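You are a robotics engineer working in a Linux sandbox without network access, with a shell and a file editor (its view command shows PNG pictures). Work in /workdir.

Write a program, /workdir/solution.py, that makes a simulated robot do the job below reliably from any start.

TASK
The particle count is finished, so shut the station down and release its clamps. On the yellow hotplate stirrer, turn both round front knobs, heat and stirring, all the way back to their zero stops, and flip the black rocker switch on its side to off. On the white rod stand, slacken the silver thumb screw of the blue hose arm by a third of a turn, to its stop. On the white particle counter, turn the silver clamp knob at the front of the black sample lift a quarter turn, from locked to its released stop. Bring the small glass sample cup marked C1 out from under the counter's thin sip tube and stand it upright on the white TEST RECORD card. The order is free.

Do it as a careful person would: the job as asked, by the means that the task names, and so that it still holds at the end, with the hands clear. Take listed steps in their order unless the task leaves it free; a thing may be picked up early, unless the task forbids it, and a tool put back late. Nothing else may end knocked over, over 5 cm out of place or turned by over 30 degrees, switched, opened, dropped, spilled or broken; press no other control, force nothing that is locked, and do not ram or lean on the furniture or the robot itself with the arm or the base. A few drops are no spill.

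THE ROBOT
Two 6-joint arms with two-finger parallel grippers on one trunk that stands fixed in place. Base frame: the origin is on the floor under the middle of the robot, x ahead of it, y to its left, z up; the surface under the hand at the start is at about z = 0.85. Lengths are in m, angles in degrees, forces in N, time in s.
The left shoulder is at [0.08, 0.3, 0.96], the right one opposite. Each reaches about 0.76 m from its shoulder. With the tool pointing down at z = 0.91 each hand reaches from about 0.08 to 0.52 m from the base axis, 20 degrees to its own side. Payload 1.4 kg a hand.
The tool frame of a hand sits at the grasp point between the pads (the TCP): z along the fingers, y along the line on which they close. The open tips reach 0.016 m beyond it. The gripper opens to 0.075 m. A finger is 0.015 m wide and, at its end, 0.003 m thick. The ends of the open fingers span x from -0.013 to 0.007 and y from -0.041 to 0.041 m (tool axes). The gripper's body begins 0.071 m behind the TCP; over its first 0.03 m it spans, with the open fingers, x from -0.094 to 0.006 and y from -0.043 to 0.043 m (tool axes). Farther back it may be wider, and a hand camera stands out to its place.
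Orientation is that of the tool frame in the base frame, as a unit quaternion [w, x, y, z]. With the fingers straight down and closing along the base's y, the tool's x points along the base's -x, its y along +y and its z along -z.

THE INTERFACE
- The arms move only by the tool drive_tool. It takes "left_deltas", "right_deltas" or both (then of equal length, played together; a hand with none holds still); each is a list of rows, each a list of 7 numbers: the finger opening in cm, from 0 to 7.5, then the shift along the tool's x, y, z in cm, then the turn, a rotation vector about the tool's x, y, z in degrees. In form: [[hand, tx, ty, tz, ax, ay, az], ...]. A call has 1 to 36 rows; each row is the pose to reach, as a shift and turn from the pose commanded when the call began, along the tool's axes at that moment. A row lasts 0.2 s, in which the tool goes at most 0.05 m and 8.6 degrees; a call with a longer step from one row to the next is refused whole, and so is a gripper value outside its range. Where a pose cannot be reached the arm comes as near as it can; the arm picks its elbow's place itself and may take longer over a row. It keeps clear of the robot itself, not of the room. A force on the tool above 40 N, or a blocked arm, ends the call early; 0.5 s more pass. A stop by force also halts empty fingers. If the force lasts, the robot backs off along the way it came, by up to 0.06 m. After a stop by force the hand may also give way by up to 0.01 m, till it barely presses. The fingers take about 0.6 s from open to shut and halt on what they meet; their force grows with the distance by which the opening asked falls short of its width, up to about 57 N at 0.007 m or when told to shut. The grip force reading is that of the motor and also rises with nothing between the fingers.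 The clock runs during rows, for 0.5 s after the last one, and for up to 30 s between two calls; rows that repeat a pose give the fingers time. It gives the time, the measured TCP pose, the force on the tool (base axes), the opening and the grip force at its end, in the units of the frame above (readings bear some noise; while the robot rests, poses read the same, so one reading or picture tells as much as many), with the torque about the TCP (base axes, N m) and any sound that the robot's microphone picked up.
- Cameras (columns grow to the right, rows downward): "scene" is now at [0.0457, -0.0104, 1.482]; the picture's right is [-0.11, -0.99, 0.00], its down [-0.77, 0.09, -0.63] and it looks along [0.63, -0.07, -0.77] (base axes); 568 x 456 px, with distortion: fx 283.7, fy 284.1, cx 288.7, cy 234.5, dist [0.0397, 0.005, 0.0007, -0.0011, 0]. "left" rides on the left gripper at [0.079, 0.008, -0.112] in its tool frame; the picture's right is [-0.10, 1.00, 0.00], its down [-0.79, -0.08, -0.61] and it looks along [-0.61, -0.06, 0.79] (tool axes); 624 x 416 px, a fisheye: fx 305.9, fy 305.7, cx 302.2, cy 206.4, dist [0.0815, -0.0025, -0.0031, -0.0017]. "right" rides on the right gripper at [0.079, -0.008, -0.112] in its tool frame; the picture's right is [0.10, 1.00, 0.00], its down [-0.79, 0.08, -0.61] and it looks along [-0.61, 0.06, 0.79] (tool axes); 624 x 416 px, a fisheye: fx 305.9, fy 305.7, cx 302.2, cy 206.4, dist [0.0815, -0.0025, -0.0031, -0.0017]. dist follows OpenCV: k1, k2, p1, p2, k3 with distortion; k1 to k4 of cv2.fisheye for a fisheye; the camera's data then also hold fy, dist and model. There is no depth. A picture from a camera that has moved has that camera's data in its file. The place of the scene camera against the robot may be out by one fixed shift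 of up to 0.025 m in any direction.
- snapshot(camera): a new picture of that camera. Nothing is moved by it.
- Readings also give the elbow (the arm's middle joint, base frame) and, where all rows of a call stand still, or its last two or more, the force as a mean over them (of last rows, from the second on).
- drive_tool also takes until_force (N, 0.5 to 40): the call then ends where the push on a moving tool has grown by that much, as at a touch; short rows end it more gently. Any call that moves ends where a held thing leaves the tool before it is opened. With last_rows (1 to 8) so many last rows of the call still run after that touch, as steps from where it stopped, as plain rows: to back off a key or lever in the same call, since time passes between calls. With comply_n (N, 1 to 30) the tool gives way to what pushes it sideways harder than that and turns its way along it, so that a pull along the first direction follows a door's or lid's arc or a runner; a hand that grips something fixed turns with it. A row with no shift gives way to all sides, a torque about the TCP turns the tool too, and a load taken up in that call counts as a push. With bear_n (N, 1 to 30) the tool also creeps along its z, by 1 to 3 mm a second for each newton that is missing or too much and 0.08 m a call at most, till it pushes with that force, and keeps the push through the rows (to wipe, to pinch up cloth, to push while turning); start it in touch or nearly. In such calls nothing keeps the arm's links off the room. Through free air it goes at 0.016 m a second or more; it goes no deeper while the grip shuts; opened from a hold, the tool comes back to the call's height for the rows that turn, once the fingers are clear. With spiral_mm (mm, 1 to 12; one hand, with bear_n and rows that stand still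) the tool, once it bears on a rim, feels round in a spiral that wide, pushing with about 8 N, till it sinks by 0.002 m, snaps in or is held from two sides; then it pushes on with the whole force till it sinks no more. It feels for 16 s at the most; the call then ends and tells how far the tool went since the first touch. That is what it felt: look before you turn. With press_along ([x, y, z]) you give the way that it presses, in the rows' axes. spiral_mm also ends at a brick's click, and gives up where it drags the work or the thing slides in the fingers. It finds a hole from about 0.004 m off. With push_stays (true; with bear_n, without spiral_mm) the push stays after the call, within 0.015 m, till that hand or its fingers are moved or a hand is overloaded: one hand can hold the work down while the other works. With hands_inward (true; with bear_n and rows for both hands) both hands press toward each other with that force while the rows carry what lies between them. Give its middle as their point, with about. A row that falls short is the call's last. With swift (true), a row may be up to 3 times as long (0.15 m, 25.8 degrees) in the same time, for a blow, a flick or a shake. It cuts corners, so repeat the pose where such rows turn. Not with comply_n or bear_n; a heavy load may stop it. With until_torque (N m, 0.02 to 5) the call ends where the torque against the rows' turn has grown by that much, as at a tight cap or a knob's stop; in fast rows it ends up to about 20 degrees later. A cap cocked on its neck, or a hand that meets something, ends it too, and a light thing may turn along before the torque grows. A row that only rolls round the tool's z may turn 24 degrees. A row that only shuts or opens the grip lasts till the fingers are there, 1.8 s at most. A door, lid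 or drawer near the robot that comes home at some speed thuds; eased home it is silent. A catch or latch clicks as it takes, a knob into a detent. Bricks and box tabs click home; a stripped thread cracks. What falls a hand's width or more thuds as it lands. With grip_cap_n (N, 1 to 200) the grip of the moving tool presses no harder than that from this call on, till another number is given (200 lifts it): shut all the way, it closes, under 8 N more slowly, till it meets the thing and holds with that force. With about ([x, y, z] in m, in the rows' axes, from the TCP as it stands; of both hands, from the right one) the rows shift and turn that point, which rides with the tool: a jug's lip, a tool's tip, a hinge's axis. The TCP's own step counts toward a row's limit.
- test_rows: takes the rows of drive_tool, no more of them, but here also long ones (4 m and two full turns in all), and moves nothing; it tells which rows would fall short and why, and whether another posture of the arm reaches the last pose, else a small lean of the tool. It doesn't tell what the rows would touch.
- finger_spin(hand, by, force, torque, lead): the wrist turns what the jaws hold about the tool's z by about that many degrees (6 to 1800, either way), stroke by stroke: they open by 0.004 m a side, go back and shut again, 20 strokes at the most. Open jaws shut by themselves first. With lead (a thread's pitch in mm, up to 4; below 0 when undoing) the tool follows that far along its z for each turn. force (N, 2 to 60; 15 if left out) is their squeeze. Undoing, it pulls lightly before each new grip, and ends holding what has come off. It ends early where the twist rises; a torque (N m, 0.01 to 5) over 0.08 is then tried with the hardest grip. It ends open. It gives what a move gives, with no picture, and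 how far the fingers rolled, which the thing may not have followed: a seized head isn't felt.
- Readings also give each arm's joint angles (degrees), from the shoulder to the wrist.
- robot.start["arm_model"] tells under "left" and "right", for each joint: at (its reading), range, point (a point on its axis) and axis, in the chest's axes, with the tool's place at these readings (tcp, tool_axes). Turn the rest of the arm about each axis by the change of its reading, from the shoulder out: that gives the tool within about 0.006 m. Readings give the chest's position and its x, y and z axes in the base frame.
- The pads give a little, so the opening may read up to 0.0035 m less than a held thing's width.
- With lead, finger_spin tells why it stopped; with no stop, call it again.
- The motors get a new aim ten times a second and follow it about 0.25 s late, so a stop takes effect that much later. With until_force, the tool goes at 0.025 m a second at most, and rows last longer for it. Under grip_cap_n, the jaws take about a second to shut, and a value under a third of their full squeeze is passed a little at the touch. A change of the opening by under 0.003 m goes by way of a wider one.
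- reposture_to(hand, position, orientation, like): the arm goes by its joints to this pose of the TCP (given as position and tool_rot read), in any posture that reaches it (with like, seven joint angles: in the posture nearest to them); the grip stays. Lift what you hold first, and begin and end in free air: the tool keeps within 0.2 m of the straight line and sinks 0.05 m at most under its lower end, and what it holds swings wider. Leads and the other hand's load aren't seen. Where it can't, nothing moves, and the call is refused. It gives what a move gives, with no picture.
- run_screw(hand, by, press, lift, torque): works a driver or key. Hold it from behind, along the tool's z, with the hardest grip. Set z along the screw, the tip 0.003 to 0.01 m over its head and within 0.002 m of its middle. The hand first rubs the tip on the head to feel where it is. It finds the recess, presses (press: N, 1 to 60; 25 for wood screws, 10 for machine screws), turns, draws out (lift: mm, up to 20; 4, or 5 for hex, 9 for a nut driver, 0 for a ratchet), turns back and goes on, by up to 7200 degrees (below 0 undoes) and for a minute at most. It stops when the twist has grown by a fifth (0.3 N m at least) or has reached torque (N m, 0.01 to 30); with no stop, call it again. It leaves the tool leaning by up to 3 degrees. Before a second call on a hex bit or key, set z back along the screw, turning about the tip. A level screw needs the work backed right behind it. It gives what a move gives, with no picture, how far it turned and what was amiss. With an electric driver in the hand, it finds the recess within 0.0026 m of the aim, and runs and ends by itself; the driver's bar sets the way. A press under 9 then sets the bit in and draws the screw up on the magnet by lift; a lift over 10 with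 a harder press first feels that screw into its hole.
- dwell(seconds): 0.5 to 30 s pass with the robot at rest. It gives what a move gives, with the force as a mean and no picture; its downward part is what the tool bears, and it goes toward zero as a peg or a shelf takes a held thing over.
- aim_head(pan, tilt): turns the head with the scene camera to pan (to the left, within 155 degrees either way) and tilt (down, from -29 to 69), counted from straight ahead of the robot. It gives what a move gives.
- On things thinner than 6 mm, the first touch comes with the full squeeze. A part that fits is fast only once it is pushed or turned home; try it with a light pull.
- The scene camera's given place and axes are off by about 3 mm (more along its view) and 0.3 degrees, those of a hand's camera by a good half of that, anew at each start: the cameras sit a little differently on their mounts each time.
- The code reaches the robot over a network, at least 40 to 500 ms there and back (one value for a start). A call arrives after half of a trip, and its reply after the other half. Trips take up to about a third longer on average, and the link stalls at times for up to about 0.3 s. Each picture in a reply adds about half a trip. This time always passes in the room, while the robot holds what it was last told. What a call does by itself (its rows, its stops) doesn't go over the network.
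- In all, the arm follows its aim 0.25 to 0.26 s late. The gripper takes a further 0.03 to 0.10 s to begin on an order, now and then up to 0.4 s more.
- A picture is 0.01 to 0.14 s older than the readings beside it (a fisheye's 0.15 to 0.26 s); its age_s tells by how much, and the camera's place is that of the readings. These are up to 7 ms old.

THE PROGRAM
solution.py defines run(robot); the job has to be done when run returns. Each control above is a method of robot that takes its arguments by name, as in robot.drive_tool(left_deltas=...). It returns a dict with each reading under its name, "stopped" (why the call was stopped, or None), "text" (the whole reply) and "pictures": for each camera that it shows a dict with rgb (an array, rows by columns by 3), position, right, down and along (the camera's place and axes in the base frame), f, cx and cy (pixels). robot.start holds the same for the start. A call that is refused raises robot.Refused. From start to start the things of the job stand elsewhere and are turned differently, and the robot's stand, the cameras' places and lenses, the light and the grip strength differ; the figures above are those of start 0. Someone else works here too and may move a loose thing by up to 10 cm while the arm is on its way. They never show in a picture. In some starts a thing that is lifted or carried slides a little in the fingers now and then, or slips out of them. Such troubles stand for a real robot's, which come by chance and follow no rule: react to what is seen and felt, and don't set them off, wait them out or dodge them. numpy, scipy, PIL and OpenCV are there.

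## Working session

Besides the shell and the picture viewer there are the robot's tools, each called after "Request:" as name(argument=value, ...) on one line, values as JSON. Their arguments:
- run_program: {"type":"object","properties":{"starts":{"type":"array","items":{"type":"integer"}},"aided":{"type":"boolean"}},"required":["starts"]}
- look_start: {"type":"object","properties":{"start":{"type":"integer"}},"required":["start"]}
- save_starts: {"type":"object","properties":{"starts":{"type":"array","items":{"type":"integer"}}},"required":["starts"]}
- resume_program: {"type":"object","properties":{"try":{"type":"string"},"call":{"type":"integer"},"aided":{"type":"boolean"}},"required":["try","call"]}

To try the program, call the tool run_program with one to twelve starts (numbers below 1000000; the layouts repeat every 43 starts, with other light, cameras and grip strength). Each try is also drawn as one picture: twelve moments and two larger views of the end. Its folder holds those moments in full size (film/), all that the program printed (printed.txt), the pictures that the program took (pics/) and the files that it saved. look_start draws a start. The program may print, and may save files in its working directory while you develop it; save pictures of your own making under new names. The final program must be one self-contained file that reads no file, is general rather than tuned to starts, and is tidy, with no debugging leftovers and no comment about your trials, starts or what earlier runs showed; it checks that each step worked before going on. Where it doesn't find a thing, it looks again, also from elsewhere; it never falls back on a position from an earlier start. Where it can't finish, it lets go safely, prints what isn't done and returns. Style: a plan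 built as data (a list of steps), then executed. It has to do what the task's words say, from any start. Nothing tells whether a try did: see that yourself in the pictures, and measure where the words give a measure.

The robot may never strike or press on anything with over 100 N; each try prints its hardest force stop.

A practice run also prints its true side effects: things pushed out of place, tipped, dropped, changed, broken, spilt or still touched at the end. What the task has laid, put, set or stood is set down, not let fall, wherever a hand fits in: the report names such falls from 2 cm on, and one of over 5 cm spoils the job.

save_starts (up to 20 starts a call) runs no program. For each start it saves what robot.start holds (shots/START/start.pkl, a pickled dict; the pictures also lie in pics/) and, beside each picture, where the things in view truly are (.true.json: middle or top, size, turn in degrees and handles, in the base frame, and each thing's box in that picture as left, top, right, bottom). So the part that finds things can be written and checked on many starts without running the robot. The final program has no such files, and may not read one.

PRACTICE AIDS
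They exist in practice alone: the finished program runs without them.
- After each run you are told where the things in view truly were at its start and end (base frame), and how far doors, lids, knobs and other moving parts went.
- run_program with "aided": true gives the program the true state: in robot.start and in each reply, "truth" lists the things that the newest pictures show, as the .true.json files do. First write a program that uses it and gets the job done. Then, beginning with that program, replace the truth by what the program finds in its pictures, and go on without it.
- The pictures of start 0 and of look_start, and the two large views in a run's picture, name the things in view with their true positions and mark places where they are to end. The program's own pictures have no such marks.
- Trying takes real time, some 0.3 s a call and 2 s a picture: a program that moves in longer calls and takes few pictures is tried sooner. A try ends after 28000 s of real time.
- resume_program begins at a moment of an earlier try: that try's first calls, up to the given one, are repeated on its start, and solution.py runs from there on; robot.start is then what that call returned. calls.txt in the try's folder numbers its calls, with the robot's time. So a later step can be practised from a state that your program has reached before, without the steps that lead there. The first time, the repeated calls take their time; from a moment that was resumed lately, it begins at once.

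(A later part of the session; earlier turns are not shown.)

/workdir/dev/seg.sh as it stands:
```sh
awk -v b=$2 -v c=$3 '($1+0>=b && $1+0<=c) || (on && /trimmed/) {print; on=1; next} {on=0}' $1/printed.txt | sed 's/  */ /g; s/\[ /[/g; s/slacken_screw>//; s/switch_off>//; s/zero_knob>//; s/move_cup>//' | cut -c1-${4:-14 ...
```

```bash
cd /workdir && cat src/g_cell.py src/c_things.py src/b_arm.py; cat dev/tp.py dev/spy.py
```

```text
# ---------------------------------------------------------------- the robot and its looking

# How far outward the arms are parked, and how the head is turned from its first pan and tilt.
OVERVIEWS = [(25, 0, 0), (-30, 0, 0), (25, 25, -6), (25, -25, -6), (25, 0, -20), (-30, 55, -6), (-30, -55, -6)]
CUP_SPREAD = standing(0.016, 0.1, height=0.0015)
CARD_SPREAD = standing(0.018, 1.5)


class Cell:
    """The robot, its latest readings, and what it believes about the things."""

    def __init__(self, robot):
        self.robot = robot
        self.reading = robot.start
        self.first_gaze = self.gaze = tuple(robot.start["head pan, tilt"])
        self.belief = Belief()
        self.hands = [Hand(self, side) for side in SIDES]
        self.working = None
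        self.screw_turned = 0.0

    def call(self, control, **arguments):
        try:
            self.reading = getattr(self.robot, control)(**arguments)
        except self.robot.Refused as refusal:
            raise Trouble(f"{control} was refused: {refusal}") from refusal

    def pose(self, name):
        return self.belief.pose(name)

    def solids(self, without=None):
        """Everything known that an arm has to keep clear of."""
        solids = [BENCH, TRUNK]
        for name in self.belief.origin:
            pose = self.pose(name)
            solids += [solid.placed(pose) for solid in SOLIDS[name] if solid.name != without]
            if name == "stand":
                solids.append(STAND_FOOT.placed(on_bench(*pose[:2, 3], heading(pose))))
        return solids

    def use(self, hand):
        """Let a hand work next; the other one is parked first."""
        for other in self.hands:
            if other is not hand:
                other.park()
        self.working = hand

    def picture(self, hand=None):
        """A picture from a hand's camera, or else from the head's."""
        camera = hand.side if hand else "scene"
        self.call("dwell", seconds=0.5)
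        picture = Picture(camera, self.robot.snapshot(camera=camera)["pictures"][camera])
        if hand:
            picture.ride_on(hand.reported, hand.joints, hand.read("opening"))
        self.belief.take_in(picture)
        for other in self.hands:
            if other is not hand:
                centres, radii = other.arm.balls(other.joints, other.read("opening"))
                picture.hide_balls(centres[0], radii)
        return picture

    def overviews(self):
        """One head picture after another, with the arms and the head placed anew for each."""
        for outward, pan, tilt in OVERVIEWS:
            for hand in self.hands:
                hand.park(outward)
            gaze = self.first_gaze[0] + pan, self.first_gaze[1] + tilt
            if gaze != self.gaze:
                self.call("aim_head", pan=gaze[0], tilt=gaze[1])
                self.belief.blur(self.belief.part["scene"], 0.3 * HEAD_SPREAD)
                self.gaze = gaze
            yield self.picture()

    def cup_spots(self, middle, reach):
        """Poses spread over the platform and the bench, at which to look for the cup."""
        counter = self.pose("counter")
        steps = 0.07 * np.arange(-(reach // 0.07), reach // 0.07 + 1)
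        return np.array([counter @ shift(-0.007, y, PLATFORM_Z) for y in (0.06, 0.12)] + [
            on_bench(middle[0] + x, middle[1] + y, heading(counter)) @ shift(0, 0, CARD_THICKNESS / 2)
            for x, y in product(steps, steps)])

    def makes_out(self, picture, name):
        """Whether a picture shows a thing where it was, or not far off; the belief learns from it."""
        belief = self.belief
        if name == "card":
            x, y, yaw = grid(*[(-0.09, 0, 0.09)] * 2, np.arange(0, 360, 9))
            spots = self.pose(name) @ shift(np.c_[x, y, 0 * x]) @ turn(Z, yaw)
            return (belief.search(picture, name, [self.pose(name)], standing(0.008, 3))
                    or belief.search(picture, name, spots, CARD_SPREAD))
        if name != "cup":
            return belief.observe(picture, name) or belief.observe(picture, name, doubt=1.0)
        middle = self.pose(name if name in belief.origin else "counter")[:3, 3]
        return belief.search(picture, name, self.cup_spots(middle, 0.15), CUP_SPREAD)

    def measure(self, hand, name):
        """Measure a thing with a hand's camera, from where the hand is."""
        picture = self.picture(hand)
        if not self.makes_out(picture, name):
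            raise Trouble(f"the {name} is not to be seen from the {hand.side} hand")
        hand.has_seen.add(name)
        return picture

    def inspect(self, name, read=None, hands=None):
        """Measure a thing from one place after another, until that and `read(picture)` succeed."""
        views = [(cost + 10 * (hand is not self.working), hand, T) for hand in hands or self.hands
                 for cost, T in plan_views(self, hand, self.viewpoint(name), SIGHTS[name])]
        reason = "it is out of reach"
        for _, hand, T in sorted(views, key=lambda view: view[0])[:2 if name == "card" else 4]:
            try:
                self.use(hand)
                hand.grip = FULL_OPENING
                hand.go_to(T)
                picture = self.measure(hand, name)
                return read(picture) if read else None
            except Trouble as trouble:
                reason = trouble
        raise Trouble(f"no good look at the {name}: {reason}")

    def viewpoint(self, name):
        """The frame from which a thing is looked at; the card has no front of its own."""
        pose = self.pose(name)
        return on_bench(*pose[:2, 3], heading(self.pose("counter"))) if name == "card" else pose

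    def prepared(self, name, plan, *arguments):
        """A plan for one of the hands, made after that hand has had a look at the thing."""
        choice = plan(self, self.hands, *arguments)
        if name not in choice.hand.has_seen:
            self.inspect(name, hands=[choice.hand])
            choice = plan(self, [choice.hand], *arguments)
        self.use(choice.hand)
        return choice


# ---------------------------------------------------------------- the things
# Each thing has a frame on the bench, with x from its front to its back. The
# hotplate's lies between its knobs, the stand's under its thumb screw (and it
# sinks with the hose arm), the counter's under the column of the sample lift.

PANEL = shift(0, 0, 0.043) @ turn(Y, -27.3)
# The rear end of the rocker switch, and the way that the rocker faces once it is off.
SWITCH_BUTTON, ROCKER_FACING = np.array([0.1385, 0.106, 0.052]), turn(Z, -13)[:3, 1]
CUP_RADIUS, CUP_HEIGHT = 0.0285, 0.036
CARD_HALF, CARD_THICKNESS = np.array([0.0635, 0.038]), 0.002
PLATFORM = box("platform", (-0.033, 0.021), (0.030, 0.140), (0, 0.024), 0.015)
PLATFORM_Z = 0.024
SCREW_Z, HOSE_ARM_DROP = 0.302, 0.068


@dataclass
class Dial:
    """A round control. Its frame lies where it is gripped, with z along its axis, inward."""
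    name: str
    device: str
    frame: np.ndarray
    width: float
    travel: float
    squeeze: float
    leans: tuple


KNOB_LEANS = (0, -10, 10, -20, 20, -30, -38)
HEAT_KNOB = Dial("heat knob", "hotplate", PANEL @ shift(0, 0.042, 0.012) @ turn(Y, 180),
                 width=0.0345, travel=270, squeeze=20, leans=KNOB_LEANS)
STIR_KNOB = Dial("stirring knob", "hotplate", PANEL @ shift(0, -0.042, 0.012) @ turn(Y, 180),
                 width=0.0345, travel=270, squeeze=20, leans=KNOB_LEANS)
THUMB_SCREW = Dial("thumb screw", "stand", shift(-0.015, 0, SCREW_Z) @ aim(0),
                   width=0.0247, travel=120, squeeze=28, leans=KNOB_LEANS)
CLAMP_KNOB = Dial("clamp knob", "counter", shift(-0.044, 0, 0.052) @ aim(0),
                  width=0.04, travel=90, squeeze=20, leans=(22, 26, 30, 34, 38, 44))

BENCH = box("bench", (-2, 2), (-2, 2), (0, BENCH_Z))
TRUNK = box("trunk", (-0.1, 0.06), (-0.1, 0.1), (0, 1.6), 0.04)
STAND_FOOT = box("foot", (-0.0375, 0.2075), (-0.115, 0.035), (0, 0.024))
SOLIDS = {
    "hotplate": [
        box("panel", (-0.032, 0.07), (-0.102, 0.102), (-0.02, 0), frame=PANEL),
        box("housing", (0.055, 0.33), (-0.102, 0.102), (0, 0.068)),
        box("plate", (0.1, 0.3), (-0.093, 0.093), (0, 0.1)),
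        post("beaker", 0.174, 0.009, (0.1, 0.26), 0.058),
        post("heat knob", 0, 0.042, (0, 0.018), 0.0172, PANEL),
        post("stirring knob", 0, -0.042, (0, 0.018), 0.0172, PANEL)],
    "stand": [
        post("rod", 0.011, -0.02, (0, 0.8), 0.007),
        box("boss", (0, 0.024), (-0.033, 0.015), (0.291, 0.319)),
        box("hose", (0.006, 0.03), (0.015, 0.16), (0.295, 0.35)),
        post("thumb screw", 0, 0, (-0.004, 0.004), 0.0124, THUMB_SCREW.frame)],
    "counter": [
        PLATFORM,
        post("column", 0.007, 0, (0, 0.3), 0.0186),
        box("head", (-0.015, 0.385), (-0.039, 0.196), (0.282, 0.445)),
        box("body", (0.1, 0.385), (-0.039, 0.196), (0, 0.3)),
        box("body", (0.04, 0.2), (-0.039, 0.086), (0, 0.3)),
        post("tube", -0.007, 0.1, (0.067, 0.13), 0.002),
        box("tube", (-0.005, 0.002), (0.075, 0.099), (0.13, 0.2), 0.002),
        box("tube", (-0.003, 0.005), (0.056, 0.08), (0.2, 0.3), 0.002),
        box("keyboard", (-0.15, 0.04), (-0.57, -0.104), (0, 0.037)),
        box("monitor", (0.08, 0.3), (-0.75, -0.19), (0, 0.45)),
        post("clamp knob", 0, 0, (-0.007, 0.007), 0.0205, CLAMP_KNOB.frame)],
    "cup": [post("cup", 0, 0, (0, CUP_HEIGHT), CUP_RADIUS)],
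    "card": [],
}


@dataclass
class Sight:
    """How to look at a thing: the fingers aim at `point` from `back` away, pitched down so far."""
    point: tuple
    pitch: float
    back: float


SIGHTS = {
    "hotplate": Sight((0.01, 0, 0.05), pitch=66, back=0.115),
    "stand": Sight((-0.015, 0.02, SCREW_Z), pitch=12, back=0.12),
    "counter": Sight((-0.035, 0.04, 0.05), pitch=45, back=0.11),
    "cup": Sight((0, 0, 0.03), pitch=52, back=0.12),
    "card": Sight((0, 0, 0), pitch=80, back=0.11),
}


# ---------------------------------------------------------------- arm model

UPPER_ARM, FOREARM, WRIST_LINK, FOREARM_BEND = 0.264, 0.2522, 0.074, 13.76
WRIST_TO_TCP = np.array([0.044, 0.0, 0.1657])
ARM_BASE = {"left": np.array([0.06, 0.3, 0.96]), "right": np.array([0.06, -0.3, 0.96])}
SHOULDER_OFFSET = 0.02
JOINT_LOW = np.array([-120.0, -60.0, 20.0, -85.0, -84.0, -115.0])
JOINT_HIGH = np.array([120.0, 110.0, 168.0, 85.0, 84.0, 115.0])
FULL_OPENING = 0.075
TIP_Z = 0.015
AMPLE_GAP = 0.07
# Sections of a finger in the tool frame: z, least x, greatest x, thickness.
FINGER = [(0.014, -0.007, 0.007, 0.0036), (0.007, -0.012, 0.007, 0.0045),
          (0.0, -0.017, 0.007, 0.0056), (-0.008, -0.023, 0.008, 0.007),
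          (-0.017, -0.029, 0.009, 0.009), (-0.028, -0.038, 0.01, 0.0125),
          (-0.042, -0.052, 0.012, 0.017), (-0.057, -0.09, 0.016, 0.021)]


class Arm:
    """The geometry of one arm.

    `errors` tells how the real arm differs from what its motors report: shift and
    tilt of its base, an offset for each joint, and shift and tilt of the hand.
    """

    def __init__(self, side, errors=np.zeros(18)):
        self.base = shift(ARM_BASE[side] + errors[:3]) @ turn(errors[3:6])
        self.offsets = np.array(errors[6:12])
        self.tip = shift(WRIST_TO_TCP + errors[12:15]) @ turn(errors[15:])

    def frames(self, q):
        """Frames of the upper arm's end, the forearm, the wrist and the tool for joint angles q."""
        q = np.asarray(q, float) + self.offsets
        shoulder = self.base @ turn(Z, q[..., 0]) @ shift(SHOULDER_OFFSET, 0, 0)
        elbow = shoulder @ turn(Y, q[..., 1]) @ shift(0, 0, UPPER_ARM)
        forearm = elbow @ turn(Y, q[..., 2] - FOREARM_BEND)
        wrist = forearm @ shift(0, 0, FOREARM) @ turn(Y, q[..., 3] + FOREARM_BEND) @ shift(0, 0, WRIST_LINK)
        return elbow, forearm, wrist, wrist @ turn(X, q[..., 4]) @ turn(Z, q[..., 5]) @ self.tip

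    def tool(self, q):
        return self.frames(q)[-1]

    def joints(self, T):
        """Elbow-up joint angles for tool poses; a pose out of reach gets a straight elbow."""
        T = inverse(self.base) @ np.asarray(T) @ inverse(self.tip)
        wrist = T[..., :3, 3]
        yaw = np.degrees(np.arctan2(wrist[..., 1], wrist[..., 0]))
        local = turn(Z, -yaw) @ T
        sway = np.degrees(np.arcsin(np.clip(-local[..., 1, 2], -1, 1)))
        pitch = wrap(np.degrees(np.arctan2(local[..., 0, 2], local[..., 2, 2])) - 120) + 120
        roll = np.degrees(np.arctan2(local[..., 1, 0], local[..., 1, 1]))
        out = (np.hypot(wrist[..., 0], wrist[..., 1]) - SHOULDER_OFFSET
               - WRIST_LINK * np.sin(np.radians(pitch)))
        up = wrist[..., 2] - WRIST_LINK * np.cos(np.radians(pitch))
        cosine = (out ** 2 + up ** 2 - UPPER_ARM ** 2 - FOREARM ** 2) / (2 * UPPER_ARM * FOREARM)
        bend = np.arccos(np.clip(cosine, -1, 1))
        shoulder = np.degrees(np.arctan2(out, up) - np.arctan2(
            FOREARM * np.sin(bend), UPPER_ARM + FOREARM * np.cos(bend)))
        elbow = np.degrees(bend) + FOREARM_BEND
        return np.stack([yaw, shoulder, elbow, pitch - shoulder - elbow, sway, roll], -1) - self.offsets

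    def balls(self, q, opening):
        """Centres (postures, balls, 3) and radii of the balls that cover the whole arm."""
        elbow, forearm, wrist, tool = self.frames(np.reshape(q, (-1, 6)))
        hand = hand_balls(opening)
        centres = [carry(tool, hand[:, :3]), carry(wrist, [(-0.055, 0, 0), (-0.04, 0, -0.055)]),
                   carry(forearm, [(-0.05 * np.sin(np.pi * min(t * 1.6, 1 - t / 2)), 0, t * FOREARM)
                                   for t in np.linspace(0, 1, 6)]),
                   carry(elbow, [(0, 0, -t * UPPER_ARM) for t in (0.25, 0.5, 0.75)])]
        return np.concatenate(centres, 1), np.r_[hand[:, 3], 0.047, 0.05, np.full(9, 0.055)]

    def clearance(self, q, opening, solids):
        """For each posture, the gap between the arm and the nearest solid, up to AMPLE_GAP."""
        centres, radii = self.balls(q, opening)
        middles = (centres.max(0) + centres.min(0)) / 2
        spreads = np.linalg.norm(centres - middles, axis=-1).max(0) + radii
        gaps = np.full(len(centres), AMPLE_GAP)
        for solid in solids:
            near = solid.distance(middles) - spreads < AMPLE_GAP
            if near.any():
                gaps = np.minimum(gaps, (solid.distance(centres[:, near]) - radii[near]).min(-1))
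        return gaps


def joint_room(q):
    """Degrees to the nearest joint limit; below zero where the pose is out of range."""
    return np.minimum(q - JOINT_LOW, JOINT_HIGH - q).min(-1)


def hand_balls(opening):
    """Balls (x, y, z, radius) that fill the hand, in the tool frame."""
    balls = [(x, sign * (opening / 2 + thickness / 2), z, thickness / 2)
             for z, back, front, thickness in FINGER for sign in (-1, 1)
             for x in np.linspace(back + thickness / 2, front - thickness / 2, 3)]
    balls += [(x, y, -0.08, 0.015) for x in (-0.081, -0.044, -0.007) for y in (-0.03, 0, 0.03)]
    balls += [(-0.044, 0, z, 0.036) for z in (-0.11, -0.14, -0.17)]
    balls += [(-0.082, 0, -0.11, 0.018), (0.01, 0, -0.12, 0.012), (0.045, 0, -0.12, 0.012),
              (0.087, 0, -0.122, 0.021)]
    return np.array(balls)


@dataclass
class Solid:
    """A box about the origin of its frame, widened in x and y by a radius."""
    name: str
    frame: np.ndarray
    half: np.ndarray
    radius: float = 0.0

    def placed(self, T):
        return Solid(self.name, T @ self.frame, self.half, self.radius)

    def distance(self, points):
        d = np.abs((points - self.frame[:3, 3]) @ self.frame[:3, :3]) - self.half
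        flat = (np.hypot(np.maximum(d[..., 0], 0), np.maximum(d[..., 1], 0))
                + np.minimum(np.maximum(d[..., 0], d[..., 1]), 0) - self.radius)
        return (np.hypot(np.maximum(flat, 0), np.maximum(d[..., 2], 0))
                + np.minimum(np.maximum(flat, d[..., 2]), 0))


def box(name, xs, ys, zs, radius=0.0, frame=np.eye(4)):
    low, high = np.array([xs, ys, zs], float).T
    return Solid(name, frame @ shift((low + high) / 2), (high - low) / 2, radius)


def post(name, x, y, zs, radius, frame=np.eye(4)):
    return box(name, (x, x), (y, y), zs, radius, frame)


from v import *
import sys
for run in sys.argv[1:]:
    L=[e for e in pickle.load(open(run+'/log.pkl','rb')) if e['kind']=='drive_tool']
    print(run); side='right' if 'right_deltas' in [e for e in L if 'push' in e['where']][0]['kw'] else 'left'; A=Arm(side)
    T={t['name']:t for e in L for t in e['out'].get('truth') or []}
    a,b=np.array(T['heat knob']['centre']),np.array(T['stirring knob']['centre']); y=unit(a-b); R=np.c_[np.cross(y,Z),y,Z]
    for i,e in enumerate(L):
        if 'push' in e['where'] and 'push' not in L[i-1]['where']:
            P=[H(x['out'],side).pose for x in L[i-3:i+3]]; p=[np.round(1000*(x[:3,3]-P[0][:3,3])@R,1) for x in P]
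            sw=[t['now'] for x in L[i:i+3] for t in x['out']['truth'] if 'switch' in t['name']]
            print(e['n'],'relax',p[1],'in',p[2],'push',p[3],'off',p[4],'dq',np.round(A.joints(P[3])-A.joints(P[2]),1),sw)


# ---- development logging
import pickle, traceback, time
LOG = []
TRUTH = {}
def _where(n=4):
    return '>'.join(x.name for x in traceback.extract_stack()[:-2] if x.filename == __file__ and x.name not in ('run', 'attempt', 'move', 'follow', 'call', 'g', '<genexpr>', '<lambda>', '_obs', '_follow', '_say', 'command', '_where'))[-60:]
class Spy:
    def __init__(s, r): s.r = r; s.start = r.start; s.Refused = r.Refused; s.n = 0; s.last = r.start
    def __getattr__(s, k):
        f = getattr(s.r, k)
        def g(**kw):
            out = f(**kw); s.n += 1
            for t in out.get('truth') or []: TRUTH[t['name']] = t
            e = dict(kind=k, n=s.n, kw=kw, out={a: b for a, b in out.items() if a != 'pictures'}, where=_where())
            if k == 'snapshot': e['reading'] = s.last
            else: s.last = e['out']
            if out.get('stopped'): print('STOPPED', s.n, out['stopped'])
            for l in out.get('text', '').split('\n'):
                if 'sound' in l or 'heard' in l or 'short' in l: print('  !', s.n, l)
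            LOG.append(e); return out
        return g
def _say(self, point=None):
    print('%3d %6.1f %s %-40s lag %s rot %s el %.0f op %.1f F %s z %.4f' % (self.cell.robot.n, self.cell.reading['time'], self.side[0], _where()[-40:], np.round(1000 * (self.lag if point is None else self.pose[:3, 3] - point), 1), np.round(rotvec(inverse(self.aim) @ self.pose), 1), self.joints[2], 1000 * self.read('opening'), self.read('wrist_force'), self.pose[2, 3]))
_m0, _t0 = Hand.move, Hand.trim
def _follow(self, postures, **kw):
    _m0(self, postures, **kw); _say(self)
def _obs(self, point, tolerance):
    n = self.cell.robot.n
    try: _t0(self, point, tolerance)
    finally:
        if self.cell.robot.n > n: print('    trimmed x%d' % (self.cell.robot.n - n), np.round(1000 * (self.pose[:3, 3] - point), 1))
Hand.move, Hand.trim = _follow, _obs
_fe0 = fit_edges
def fit_edges(picture, edges, pivot, guesses, covariance):
    t = time.process_time(); f = _fe0(picture, edges, pivot, guesses, covariance)
    name = [n for n, m in MODELS.items() if m.pivot == pivot][0]; m = MODELS[name]
    ok = f.share > (m.near_share if picture.fisheye else m.far_share) and f.support > LEAST_SUPPORT
    print('%3d   FIT %s %s %s %.2f %3.0f m2 %.1f step %s n %d %.1fs' % (SPY.n, picture.camera, name, 'ok' if ok else 'BAD', f.share, f.support, f.step @ inverse(covariance) @ f.step, np.round(f.step * [1000, 1000, 1000, 1, 1, 1], 1), len(np.reshape(guesses, (-1, 4, 4))), time.process_time() - t))
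    LOG.append(dict(kind='fit', n=SPY.n, name=name, ok=ok, frame=picture.frame, pose=moved(f.guess, pivot, f.step), share=f.share, support=f.support, covariance=covariance, guesses=guesses, star=CELL.belief.star_turned, camera=picture.camera))
    return f
def _wrap(name):
    f0 = globals()[name]
    def g(*a, **k):
        t = time.process_time(); r = f0(*a, **k)
        if isinstance(r, Stroke): d = '%s %.0f lean %.0f' % (r.hand.side, r.degrees, np.degrees(np.arccos(r.grasp[2, 2])))
        elif isinstance(r, Press): d = '%s %s' % (r.hand.side, np.round(r.touch[:3, 2], 2))
        elif isinstance(r, Haul): d = '%s %s op %.3f card %s cup in C %s' % (r.hand.side, np.round(r.grasp[:3, 2], 2), r.opening, r.to_card, np.round(carry(inverse(CELL.pose('counter')), CELL.pose('cup')[:3, 3]), 3))
        elif name == 'turn_dial': d = '%s %.1f %s' % (a[1].name, r[0], r[1])
        elif name == 'cup_is_on_card': d = '%s %s' % (r, np.round(1000 * carry(inverse(CELL.pose('card')), CELL.pose('cup')[:3, 3]), 1))
        elif name == 'tap': d = '%s(%s)' % (r, TRUTH.get('stirrer power switch', {}).get('now'))
        else: d = r
        print('%3d   RES %s %s %.1fs' % (SPY.n, name, d, time.process_time() - t)); return r
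    globals()[name] = g
for _n in ('pointer_angle', 'displays_lit', 'star_angle', 'turn_dial', 'plan_stroke', 'plan_press', 'tap', 'plan_haul', 'cup_is_on_card'): _wrap(_n)
def _ti(self, *a):
    Exception.__init__(self, *a); print('%3d   TROUBLE %s @ %s' % (SPY.n, a[0], _where()))
Trouble.__init__ = _ti
_ci = Cell.__init__
def _cell(self, robot):
    global CELL
    CELL = self; _ci(self, robot)
Cell.__init__ = _cell
_run = run
def run(robot):
    global SPY
    SPY = Spy(robot); LOG.clear()
    try:
        _run(SPY); CELL.picture()
        for side in SIDES: print('ARM', side, np.round(CELL.belief.mean[CELL.belief.part[side]][:12] * np.r_[[1000] * 3, [1] * 9], 1))
    finally: pickle.dump(LOG, open('log.pkl', 'wb')); print(' ' * 2500)
```

```bash
cd /workdir && python dev/sm.py runs/029_start275; sh dev/seg.sh runs/029_start275 50 90; python dev/tp.py runs/029_* runs/028_*
```

```text
== runs/029_start275 switch [(12, 13.0), (61, -13.0), (75, -8.3), (79, -9.3)]
   9:ptr 120.6; 29: heat 132.6 T; 32:ptr -0.1; 35:ptr 133.0; 50: stirring 145.9 T; 53:ptr 2.0; 63:tap T(-13.0); 69:tap T(-13.0); 75:tap T(-8.3); 81:tap T(-9.3); 85:lit F; 127: thumb screw 132.8 T; [136 card BAD 0.06] 136:on F [ -67. -320.7 23. ]; 136:haul r detour; 161:on F [ -91.1 -300.5 22.5]; 161:haul r card; 198:on T [-1.3 0.4 1.7]; 212: clamp 85.0 F; 215:star 85.0; 229: clamp 23.5 T; 232:star 90.2; 238:on T [-0.8 2. 0.8];
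   worst settle lags [(4.2, 202), (3.9, 21), (3.6, 16)] trims [4, 3, 3, 2]
 50 96.5 l turn_dial>let_go lag [0. -1.2 -1.1] rot [0.1 -0.1 0.1] el 65 op 57.0 F [0.0, 0.2, -2.1] z 0.9696
 50 RES turn_dial stirring knob 145.9 True 1.9s
 51 99.9 l inspect>go_to>travel lag [-1. 1.9 -1.3] rot [0.1 0.2 0. ] el 74 op 75.1 F [4.5, -3.1, 2.8] z 0.9924
 53 FIT left hotplate ok 0.53 103 m2 1.5 step [0.8 1.7 0.7 0.1 -0. 0.3] n 1 0.5s
 53 RES pointer_angle 2.016812618608043 0.0s
 53 RES plan_press left [0.74 -0.52 -0.42] 0.1s
 54 107.6 l press_switch>go_to>travel lag [-2.1 -1. 0.4] rot [-0.3 -0. -0.1] el 98 op 0.0 F [-5.2, -0.3, 1.0] z 0.9335
 56 FIT left hotplate ok 0.33 28 m2 0.5 step [-0.3 -1. 0.9 -0.2 -0. -0.3] n 1 0.4s
 57 111.2 l press_switch>settle>glide lag [2.1 1.9 1.2] rot [0.6 -0.2 0.1] el 87 op 0.0 F [-6.5, 0.0, 1.5] z 0.9193
 58 112.9 l press_switch>tap>settle>glide lag [0.8 -0.9 0.7] rot [0. 0.4 0.1] el 83 op 0.0 F [-7.2, 0.4, 2.0] z 0.9088
 60 116.4 l press_switch>tap lag [-0.4 -1.2 -0.4] rot [-0. 0. -0.] el 83 op 0.0 F [3.8, 0.7, 0.7] z 0.9083
 63 122.0 l press_switch>tap lag [-0.9 -2.3 -0.1] rot [-0.1 0.5 0.2] el 83 op 0.0 F [0.3, -0.1, -0.2] z 0.9086
 63 RES tap True(-13.0) 0.0s
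 64 123.2 l press_switch>tap>settle>glide lag [0.4 -1. 0.7] rot [0.1 0.1 -0.2] el 82 op 0.0 F [-6.8, -0.7, 0.7] z 0.9088
 66 126.7 l press_switch>tap lag [-0.4 1. -1.7] rot [-0.2 -0.1 -0.3] el 83 op 0.0 F [2.1, 1.5, -1.3] z 0.9069
 69 132.1 l press_switch>tap lag [0.2 -1.5 -0.8] rot [-0.4 -0.2 -0.1] el 83 op 0.0 F [2.9, 0.2, -0.3] z 0.9078
 69 RES tap True(-13.0) 0.0s
 70 133.2 l press_switch>tap>settle>glide lag [-0.2 -0.4 0.8] rot [0.3 -0.1 -0.1] el 82 op 0.0 F [-5.9, -0.8, -0.2] z 0.9089
 72 136.7 l press_switch>tap lag [0. 1.5 -0.1] rot [0.1 -0. 0. ] el 81 op 0.0 F [-1.7, 0.0, 0.1] z 0.9096
 75 142.3 l press_switch>tap lag [-1.3 0.3 -2.5] rot [-0.2 0.1 -0.2] el 82 op 0.0 F [0.9, -0.2, 0.3] z 0.9072
 75 RES tap True(-8.3) 0.0s
 76 143.5 l press_switch>tap>settle>glide lag [0.1 0.9 0.6] rot [0.1 -0.2 0. ] el 80 op 0.0 F [-5.7, 0.0, 1.3] z 0.9087
 78 147.0 l press_switch>tap lag [0.2 2. 0.1] rot [-0. -0.2 -0.1] el 80 op 0.0 F [1.3, 1.0, 0.4] z 0.9090
 81 152.6 l press_switch>tap lag [-0.5 -0.5 0.1] rot [0. 0.3 0.1] el 80 op 0.0 F [3.0, -0.1, 1.3] z 0.9090
 81 RES tap True(-9.3) 0.0s
 82 154.5 l press_switch>glide lag [1.6 0.8 -5.3] rot [-0.5 0.1 -0.3] el 97 op 0.0 F [5.1, 0.3, -1.9] z 0.9278
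 83 159.9 l inspect>go_to>travel lag [-2.8 -2. 1.2] rot [0.3 -0.3 -0.1] el 74 op 75.0 F [-1.6, 1.4, -0.2] z 0.9949
 85 FIT left hotplate ok 0.55 107 m2 0.1 step [-0.1 -0.6 -0. -0. 0.1 -0.1] n 1 0.9s
 85 RES displays_lit False 0.0s
 85 RES plan_stroke right 135 lean 0 0.4s
 86 167.2 l rn_dial>prepared>inspect>use>park>travel lag [-2.4 0.2 5. ] rot [-0.4 -0.9 0.1] el 128 op 75.0 F [1.1, 0.0, 2.4] z 1.0515
 87 172.2 r >turn_dial>prepared>inspect>go_to>travel lag [-0.3 1.9 -1.9] rot [0. 0.5 0.1] el 83 op 75.4 F [-4.6, -1.8, -3.3] z 1.1757
 89 FIT right stand ok 0.47 94 m2 1.1 step [9.1 -8. -13.3 -1.3 1.2 -0.9] n 1 0.6s
 89 RES plan_stroke right 135 lean 0 0.1s
 90 178.1 r acken_screw>turn_dial>reach>go_to>travel lag [0.5 -0.7 1.4] rot [0. 0.3 -0.3] el 102 op 47.1 F [1.3, 0.8, 2.8] z 1.1536
runs/029_start259
60 relax [0.6 0.5 2. ] in [  6.5 -12.1   0.8] push [ 10.1 -14.1   3.1] off [ 10.3 -10.8   5. ] dq [-0.4  0.3 -0.9 -0.1 -0.4  0. ] [12.4, 12.2, 12.2]
66 relax [-0.8 -1.1 -3. ] in [  3.3 -12.5  -6.9] push [  7.9 -15.5  -4.2] off [  7.1 -12.6  -5.7] dq [-0.6  0.  -0.3 -0.7 -0.9 -0.3] [-7.2, -7.3, -7.3]
73 relax [-0.  -1.1  0.3] in [  5.3 -12.6  -1.6] push [  6.8 -16.1  -6.6] off [  6.3 -12.4  -5.6] dq [-0.4 -0.   0.8 -0.3 -0.5  0.2] [-8.6, -8.6, -8.6]
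82 relax [-0.7 -1.  -1.2] in [  5.1 -12.3   1.3] push [  6.3 -15.4   1.2] off [  6.  -12.1   1.2] dq [-0.3 -0.3  1.1 -1.4 -0.1 -0.1] [-10.8, -10.8, -10.8]
91 relax [-0.2 -0.3 -2.2] in [  3.9 -14.2 -11.1] push [  5.8 -22.6 -11.3] off [  4.1 -19.8 -12.4] dq [-0.6 -0.6  1.3 -0.8  0.3  0. ] [-5.4, -5.8, -6.9]
101 relax [0.6 0.3 1.4] in [  5.8 -11.3   1.9] push [  7.2 -14.6   2.7] off [  6.6 -11.6   1.5] dq [-0.3 -0.5  0.9 -0.6 -0.3  0.2] [-10.0, -9.9, -9.9]
runs/029_start261
55 relax [-0.6  0.4 -0.1] in [-0.7 -9.2  0.3] push [  2.1 -14.5   3. ] off [  3.6 -11.8   4.5] dq [-0.7  0.1 -0.3 -0.8 -1.  -0.4] [-13.0, -13.0, -13.0]
62 relax [ 0.1 -0.7  0.8] in [ -1.5 -12.   -0.2] push [  0.7 -15.2   1.5] off [  1.1 -12.7   1.1] dq [-0.5 -0.1 -0.2 -0.1 -1.1 -0.1] [-13.0, -13.0, -13.0]
68 relax [ 0.1 -1.1  1.3] in [ -2.2 -13.3  -0.5] push [  1.2 -17.4   3.5] off [  1.2 -14.3   1.2] dq [-0.6 -0.1 -0.6 -0.1 -1.3 -0.2] [-13.0, -13.0, -13.0]
74 relax [-0.  -0.2 -0.1] in [ -1.9 -13.5  -1.9] push [ -0.6 -17.   -0.9] off [ -0.4 -14.2  -3.1] dq [-0.4  0.  -0.3  0.3 -0.7 -0.1] [-13.0, -13.0, -13.0]
runs/029_start266
58 relax [ 1.  -0.1  3. ] in [ -7.4 -13.1   2.4] push [ -9.1 -20.7   9.1] off [ -8.3 -20.1   9.1] dq [-0.7 -0.1 -0.5 -0.4 -0.6 -0.7] [4.3, 4.3, 4.4]
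64 relax [-0.6 -0.8  1.2] in [ -9.4 -13.7   1.3] push [ -7.9 -16.    7.2] off [ -6.7 -14.2   6.4] dq [-0.2  0.  -0.9  0.3 -0.5 -0.3] [-7.6, -7.8, -7.8]
71 relax [0.2 0.5 0.5] in [ -8.5 -13.7   1.6] push [ -9.2 -16.1   2.7] off [ -8.3 -15.2   3.2] dq [-0.3  0.  -0.1 -0.1 -0.3 -0.3] [-13.0, -13.0, -13.0]
77 relax [ 0.1 -1.4  2.2] in [ -9.  -14.9   2. ] push [ -9.6 -17.5   3.8] off [ -7.9 -15.8   5.1] dq [-0.3 -0.1  0.2 -0.7 -0.3 -0.2] [-13.0, -13.0, -13.0]
84 relax [ 0.1 -0.9  1.9] in [ -8.5 -15.    3. ] push [-10.2 -18.9   4.7] off [ -8.8 -18.    5.3] dq [-0.4  0.  -0.2  0.  -0.2 -0.1] [-13.0, -13.0, -13.0]
90 relax [0.2 0.4 0.1] in [-10.  -15.7   0. ] push [ -9.  -17.8   4.7] off [ -8.3 -17.3   5.4] dq [-0.2 -0.  -0.6  0.1 -0.6 -0.1] [-13.0, -13.0, -13.0]
runs/029_start274
52 relax [0.2 1.5 1.3] in [ -1.1 -13.8  -1.3] push [ -0.2 -18.3   0.2] off [  0.1 -16.4  -1. ] dq [-0.5  0.  -0.2 -0.1 -0.2 -0.2] [10.6, 9.2, 9.2]
58 relax [ 0.2 -0.8  0.4] in [ -0.6 -14.7   0.6] push [  2.6 -20.3   5.4] off [  2.6 -21.9   6.1] dq [-0.7 -0.  -0.6 -0.3 -0.8 -0.1] [-13.0, -13.0, -12.3]
64 relax [ 1.1 -0.3  2.2] in [ -1.  -15.2  -0.8] push [  0.9 -20.6   1.7] off [  1.4 -18.2   0.1] dq [-0.6 -0.1 -0.1 -0.4 -0.6 -0.4] [-13.0, -13.0, -13.0]
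72 relax [1.  0.1 2.6] in [  0.5 -14.1   2.9] push [  1.4 -25.6   6.8] off [  1.9 -22.9   7.4] dq [-1.  -0.1 -0.2 -0.6 -0.1 -0.4] [-13.0, -13.0, -12.4]
81 relax [-0.3 -1.7  0.3] in [ -0.8 -14.9   0. ] push [  1.1 -22.1   2.4] off [  1.6 -19.1   1.7] dq [-0.7  0.1 -0.2 -0.5 -0.5 -0.5] [-13.0, -13.0, -13.0]
89 relax [ 0.2 -0.1  1.2] in [ -0.1 -14.3   1.9] push [  1.5 -23.9   6.2] off [  3.1 -22.3   8.2] dq [-0.9 -0.  -0.4 -0.4 -0.2 -0.4] [-13.0, -13.0, -13.0]
96 relax [-0.4 -1.4 -1.1] in [ -1.  -16.2  -0.1] push [  2.1 -23.    4.6] off [  3.2 -21.4   7.8] dq [-0.8 -0.  -0.6 -0.3 -0.8 -0.4] [-13.0, -13.0, -13.0]
runs/029_start275
61 relax [ 0.3  1.3 -0.1] in [ -2.1 -13.7  -0.5] push [ -0.3 -17.9  -0.3] off [  0.3 -16.9   0.6] dq [-0.6  0.1 -0.3 -0.2 -0.8 -0.3] [-13.0, -13.0, -13.0]
67 relax [-0.3 -0.3 -0.2] in [ -2.7 -13.1  -1.9] push [ -1.2 -18.7  -0.5] off [ -0.6 -16.7  -1.1] dq [-0.7 -0.1 -0.1 -0.1 -1.1 -0.2] [-13.0, -13.0, -13.0]
73 relax [-0.5 -0.9  0.8] in [ -2.5 -13.3   0.7] push [ -0.5 -20.2   2.7] off [ -0.2 -19.4   4.6] dq [-0.8 -0.  -0.3 -0.1 -1.  -0.3] [-13.0, -13.0, -8.3]
79 relax [ 0.1 -1.4  0.2] in [ -1.6 -13.5   0.3] push [ -1.3 -24.5   3.7] off [ -0.1 -22.5   4.6] dq [-1.1 -0.  -0.2 -0.5 -0.2 -0.3] [-9.3, -9.3, -9.3]
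runs/029_start280
71 relax [0.3 1.2 1.1] in [ -0.6 -11.2   1.4] push [  0.5 -15.6   3. ] off [  1.7 -13.3   4.7] dq [-0.5  0.  -0.3 -0.  -0.8 -0.3] [-13.0, -13.0, -13.0]
78 relax [ 0.8 -1.1  4. ] in [ -0.3 -13.2   6.8] push [  1.1 -16.8   8.5] off [  1.9 -14.7   9. ] dq [-0.5 -0.1  0.4 -1.  -1.  -0. ] [-13.0, -13.0, -13.0]
88 relax [ 0.1 -0.3  0. ] in [ -1.3 -13.7   0.8] push [  0.6 -16.8   2. ] off [  2.  -14.7   3.4] dq [-0.5 -0.   0.1 -0.5 -1.3 -0.2] [-13.0, -13.0, -13.0]
95 relax [-0.4 -0.3  0.3] in [ -1.3 -12.    3. ] push [ -0.5 -17.2   5.1] off [  0.3 -14.1   5.4] dq [-0.5 -0.1  0.3 -1.  -0.7 -0.1] [-13.0, -13.0, -13.0]
101 relax [0.  0.5 0. ] in [ -2.3 -13.5  -0.3] push [ -1.6 -17.3  -0.6] off [ -0.9 -14.9  -1.4] dq [-0.4  0.4 -1.   0.9 -0.4 -0. ] [-13.0, -13.0, -13.0]
runs/029_start284
62 relax [0.6 0.7 0.2] in [ -2.1 -11.7  -3. ] push [ -0.4 -16.4   0.9] off [  0.3 -14.9   0.8] dq [-0.5 -0.1 -0.5  0.1 -0.4 -0.3] [-13.0, -13.0, -13.0]
69 relax [-0.  -1.1  0.4] in [ -1.6 -14.4   1.1] push [  0.9 -17.6   3.6] off [  1.2 -15.9   3.1] dq [-0.5 -0.  -0.5  0.1 -0.9 -0.1] [-13.0, -13.0, -13.0]
77 relax [ 0.3 -0.4  0.5] in [ -2.5 -13.9  -0.7] push [ -0.5 -18.4   2.1] off [  0.2 -16.5   2. ] dq [-0.6 -0.  -0.1 -0.7 -0.7 -0.5] [-13.0, -13.0, -13.0]
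83 relax [-0.5 -0.4 -0.2] in [ -2.  -12.4  -0.4] push [ -1.4 -19.8   2.1] off [ -1.  -17.2   1.5] dq [-0.7 -0.  -0.4  0.  -0.3 -0.3] [-13.0, -13.0, -13.0]
runs/029_start296
60 relax [-0.3  0.5 -0.2] in [ -1.7 -12.4  -1.9] push [ -0.9 -16.8  -1.5] off [ -0.5 -15.3  -2.3] dq [-0.5 -0.  -0.1 -0.  -0.7 -0.3] [-13.0, -13.0, -13.0]
68 relax [ 0.1 -1.   0.1] in [ -2.6 -15.1   0. ] push [  0.3 -17.2   0.5] off [  0.7 -15.3   0. ] dq [-0.5  0.   0.1 -0.9 -1.3 -0.3] [-13.0, -13.0, -13.0]
75 relax [ 1.6 -1.5  3.1] in [ -0.7 -13.7   1.9] push [  0.8 -20.4   4. ] off [  1.2 -18.6   5. ] dq [-0.7  0.  -0.2 -0.4 -0.6 -0.4] [-13.0, -13.0, -13.0]
81 relax [ 0.3 -1.3  1. ] in [ -1.6 -15.6   1.1] push [ -0.5 -22.    3.3] off [  0.7 -20.9   4.1] dq [-0.7  0.  -0.5  0.2 -0.4 -0.2] [-13.0, -13.0, -13.0]
runs/028_start216
61 relax [ 0.2  0.3 -0.5] in [  6.8 -14.1  -2.2] push [  9.9 -16.3  -0.6] off [  8.4 -13.2  -2.1] dq [-0.4  0.  -0.2 -0.3 -0.6 -0.3] [7.0, 5.7, 5.7]
67 relax [-0.8 -2.4 -2.6] in [  3.6 -14.7  -5.3] push [  5.3 -18.9  -7. ] off [  4.6 -16.2  -7. ] dq [-0.4  0.5 -1.2  1.8 -0.   0.6] [6.2, 6.3, 6.3]
77 relax [-1.1 -0.7 -3.1] in [  4.8 -12.4  -0.9] push [  8.7 -15.7   1.1] off [  7.8 -12.9   0.8] dq [-0.5  0.2 -0.7 -0.  -0.6 -0.2] [-10.2, -10.2, -10.2]
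85 relax [-1.2 -0.6 -3. ] in [  4.9 -12.2  -0.3] push [  6.1 -15.2  -0.3] off [  5.4 -12.4  -1.7] dq [-0.3 -0.2  0.2  0.1 -0.1  0.1] [-9.0, -8.9, -8.9]
91 relax [0.5 1.3 0.1] in [  4.8 -11.4  -1.4] push [  7.3 -14.2   0.9] off [  7.2 -11.3   0.9] dq [-0.3  0.4 -1.3  0.8 -0.2  0.2] [-10.5, -10.5, -10.4]
runs/028_start220
55 relax [1. 1. 4.] in [  0.7 -13.3  -0.6] push [  2.7 -20.3   5. ] off [  2.8 -14.8   4.7] dq [-0.6  0.1 -0.9 -0.  -0.1 -0.3] [8.4, 7.6, 7.6]
65 relax [-0.  -0.8 -0.2] in [ -0.7 -14.6  -2.3] push [ -0.3 -22.1  -0.4] off [  0.1 -16.5  -0.7] dq [-0.6 -0.1  0.1 -0.4 -0.1 -0. ] [6.3, 5.3, 5.3]
71 relax [-0.3  0.5 -0.9] in [ -1.4 -13.5  -7.4] push [  1.6 -22.7  -1.3] off [  1.3 -17.6   0.1] dq [-0.9 -0.  -0.7 -0.4 -0.7 -0.1] [-13.0, -13.0, -13.0]
78 relax [-0.2 -0.2  1. ] in [  0.2 -14.1  -0.8] push [  1.3 -24.5   0.4] off [  1.4 -18.5   1.9] dq [-0.9 -0.1  0.1 -0.4 -0.5 -0.2] [-13.0, -13.0, -13.0]
runs/028_start223
60 relax [ 0.2  0.5 -0.3] in [ -7.9 -12.2  -0.4] push [ -6.7 -20.   12.8] off [ -8.  -16.6   6.4] dq [-0.6  0.  -0.8 -1.7 -0.3 -0.4] [2.7, 2.7, 2.7]
66 relax [-1.7 -0.3 -3.4] in [-10.1 -13.7  -2.5] push [ -7.2 -15.3   4. ] off [ -8.1 -13.9   0.6] dq [-0.1  0.  -0.1 -1.6 -0.6 -0.1] [-5.5, -7.2, -7.2]
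72 relax [-0.6 -0.8  0.9] in [ -9.3 -13.5   0.2] push [ -8.8 -19.7   9.2] off [ -8.2 -17.5   7.3] dq [-0.6 -0.1 -0.1 -2.  -0.7 -0.2] [-13.0, -13.0, -12.4]
83 relax [-0.2  0.1 -1. ] in [ -8.6 -13.7  -0.6] push [ -8.  -20.4   9.9] off [ -9.1 -18.8   5.5] dq [-0.6 -0.1 -0.2 -2.1 -0.5 -0.3] [-13.0, -13.0, -12.8]
89 relax [-0.3 -0.4 -0.1] in [ -9.9 -14.5  -1.3] push [ -7.2 -17.5   7.1] off [ -8.3 -18.4   7.2] dq [-0.2 -0.  -0.  -2.2 -0.5 -0.1] [-13.0, -13.0, -12.1]
96 relax [ 0.1 -1.2  2.2] in [ -9.1 -14.3   0.2] push [ -8.6 -20.8  10.1] off [ -7.9 -17.9   6.7] dq [-0.5 -0.1 -0.1 -2.1 -0.3 -0.1] [-13.0, -13.0, -12.5]
103 relax [ 0.8 -0.5  2.3] in [ -8.3 -13.4   1.1] push [ -9.5 -21.6   9.6] off [ -7.9 -17.7   7.5] dq [-0.7 -0.1  0.2 -2.4 -0.3 -0.1] [-13.0, -13.0, -12.4]
113 relax [ 0.1 -1.1  2.4] in [ -8.9 -15.4   2.9] push [ -8.8 -21.4  11.3] off [ -9.  -18.8   7.2] dq [-0.4 -0.   0.1 -2.3 -0.2 -0.3] [-12.9, -12.9, -10.6]
runs/028_start224
53 relax [0.1 0.7 1.4] in [-0.1 -9.7  0.8] push [  4.1 -16.8   3.8] off [  2.9 -12.8   1.3] dq [-0.9 -0.1  0.1 -1.6 -1.4 -0.2] [-13.0, -13.0, -13.0]
59 relax [0.6 1.1 1.8] in [ -1.5 -11.1  -1.8] push [  3.2 -15.8   3.9] off [  3.4 -13.1   3.2] dq [-0.6  0.1 -0.9 -0.6 -0.9 -0.2] [-13.0, -13.0, -13.0]
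66 relax [ 0.6 -0.5  1.6] in [ -1.4 -14.1  -1.9] push [  0.9 -18.1   0.8] off [  1.1 -14.7   0.4] dq [-0.5  0.  -0.3 -0.6 -0.5 -0.1] [-13.0, -13.0, -13.0]
72 relax [-0.1 -0.5  0.1] in [ -1.2 -14.9   1.8] push [  2.4 -18.5   4.7] off [  1.3 -15.    2.7] dq [-0.5 -0.   0.1 -1.4 -1.  -0.5] [-13.0, -13.0, -13.0]
runs/028_start231
57 relax [ 0.6  2.2 -0.3] in [ -0.3 -12.1  -1. ] push [  3.7 -22.   11. ] off [  2.9 -15.3   8. ] dq [-1.  -0.2 -1.3 -0.4 -0.2 -0.4] [-13.0, -13.0, -12.1]
65 relax [0.3 1.1 1.7] in [  0.8 -13.7   2.7] push [  4.  -21.4  10.1] off [  3.6 -15.8   9.1] dq [-0.8 -0.1 -0.2 -1.6 -0.3 -0.1] [-13.0, -13.0, -13.0]
75 relax [-0.7 -1.2 -1.5] in [ -1.4 -14.4  -1.8] push [  3.  -19.    8.4] off [  1.2 -15.4   4.3] dq [-0.5 -0.2 -0.9 -0.8 -0.5 -0.1] [-13.0, -13.0, -13.0]
82 relax [-0.6 -1.2 -1.5] in [ -3.5 -14.7  -6.9] push [  2.7 -19.1   4. ] off [  2.2 -15.4   2.4] dq [-0.6 -0.2 -0.9 -1.3 -1.  -0.2] [-13.0, -13.0, -13.0]
90 relax [0.4 0.5 1.9] in [ -0.1 -14.9   2.9] push [  2.5 -20.9   6.1] off [  2.7 -16.4   5.3] dq [-0.7 -0.1 -0.  -1.  -0.9  0.1] [-13.0, -13.0, -13.0]
99 relax [ 0.5 -0.7 -0.1] in [ -1.  -16.   -0.7] push [  3.8 -21.2   6.1] off [  3.1 -16.8   4.6] dq [-0.6 -0.  -0.1 -2.4 -0.8 -0.4] [-13.0, -13.0, -13.0]
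105 relax [ 0.6 -0.9  2.1] in [ -1.6 -15.9  -1.4] push [  0.5 -21.9   2.5] off [  0.6 -16.5   0.5] dq [-0.6  0.  -0.2 -1.2 -0.2 -0. ] [-13.0, -13.0, -13.0]
runs/028_start237
70 relax [0.5 0.4 1.1] in [ -0.9 -12.5   0.8] push [  0.6 -16.3   2.4] off [  0.1 -13.7   0.5] dq [-0.5  0.1 -0.2 -0.4 -0.8 -0.1] [12.1, 12.0, 12.0]
77 relax [-0.5 -0.1 -1.6] in [ -2.  -12.8  -1.4] push [ -0.4 -16.9   1.1] off [ -0.4 -13.3   0.7] dq [-0.4  0.1 -0.3 -0.6 -0.7 -0.2] [0.2, -0.8, -0.8]
83 relax [0.1 0.5 0.3] in [ -1.7 -13.5   0.9] push [  0.1 -16.7   2.7] off [  0.3 -13.2   2.7] dq [-0.5 -0.1  0.4 -1.3 -1.1 -0.2] [-13.0, -13.0, -13.0]
89 relax [-0.  -0.4 -0.2] in [ -1.4 -14.7   0.9] push [  0.6 -18.2   4.4] off [  0.4 -15.7   2.3] dq [-0.5 -0.2  0.3 -1.2 -1.1 -0.1] [-13.0, -13.0, -13.0]
runs/028_start239
57 relax [0.7 0.1 1.3] in [  2.3 -11.7  -1.8] push [ 10.3 -17.8   6.3] off [  7.8 -11.9   4.5] dq [-0.9  0.  -1.2 -1.2 -0.8 -0. ] [-13.0, -13.0, -13.0]
65 relax [ 0.1 -0.   0.2] in [  2.  -12.2  -1. ] push [  8.9 -16.    4. ] off [  6.9 -10.9   3.1] dq [-0.7  0.1 -0.4 -1.9 -0.8 -0.4] [-13.0, -13.0, -13.0]
72 relax [-1.   1.3  0.2] in [  1.1 -10.9   0.4] push [  7.1 -16.3   0.8] off [  5.7 -11.1   1. ] dq [-0.8  0.1  0.4 -2.4 -0.9 -0.3] [-13.0, -13.0, -12.9]
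78 relax [-0.5 -0.5 -1.5] in [  0.4 -13.3  -3.9] push [  5.7 -18.2  -0.5] off [  4.6 -13.2  -0.7] dq [-0.7 -0.  -0.1 -1.7 -0.5 -0.3] [-13.0, -13.0, -12.9]
84 relax [ 0.4  0.5 -1.7] in [  1.6 -13.6  -4.9] push [  7.6 -19.7   1.6] off [  5.1 -15.2  -0.8] dq [-0.8 -0.  -0.6 -1.3 -0.4 -0.2] [-13.0, -13.0, -13.0]
runs/028_start246
61 relax [0.1 1.1 0.2] in [ 0.6 -6.1 -0.7] push [  2.9 -12.6   0.5] off [  3.4 -10.    0.5] dq [-0.8 -0.2  0.1 -0.3 -1.3 -0.1] [-13.0, -13.0, -13.0]
68 relax [ 0.3 -0.1  1.2] in [ 0.2 -8.6  0.6] push [  2.3 -12.9   2.2] off [  2.5 -10.1   1.6] dq [-0.6 -0.2  0.2 -0.8 -1.  -0.2] [-13.0, -13.0, -13.0]
75 relax [-0.  -0.4  0.5] in [ -0.1 -10.5   0.5] push [  4.3 -14.6   7.4] off [  1.8 -12.1   1.5] dq [-0.5 -0.2 -0.3 -1.4 -0.9 -0.2] [-13.0, -13.0, -13.0]
81 relax [-0.2 -0.4 -1. ] in [ -1.1 -10.1  -0.4] push [  2.9 -14.3   4. ] off [  2.  -12.1   2.1] dq [-0.6 -0.1  0.2 -2.  -0.8 -0.4] [-13.0, -13.0, -13.0]
88 relax [0.9 0.8 1.9] in [ -0.2 -11.    0.3] push [  3.5 -13.8   4. ] off [  3.2 -11.    3.1] dq [-0.4 -0.  -0.1 -1.2 -0.9 -0.3] [-13.0, -13.0, -13.0]
```

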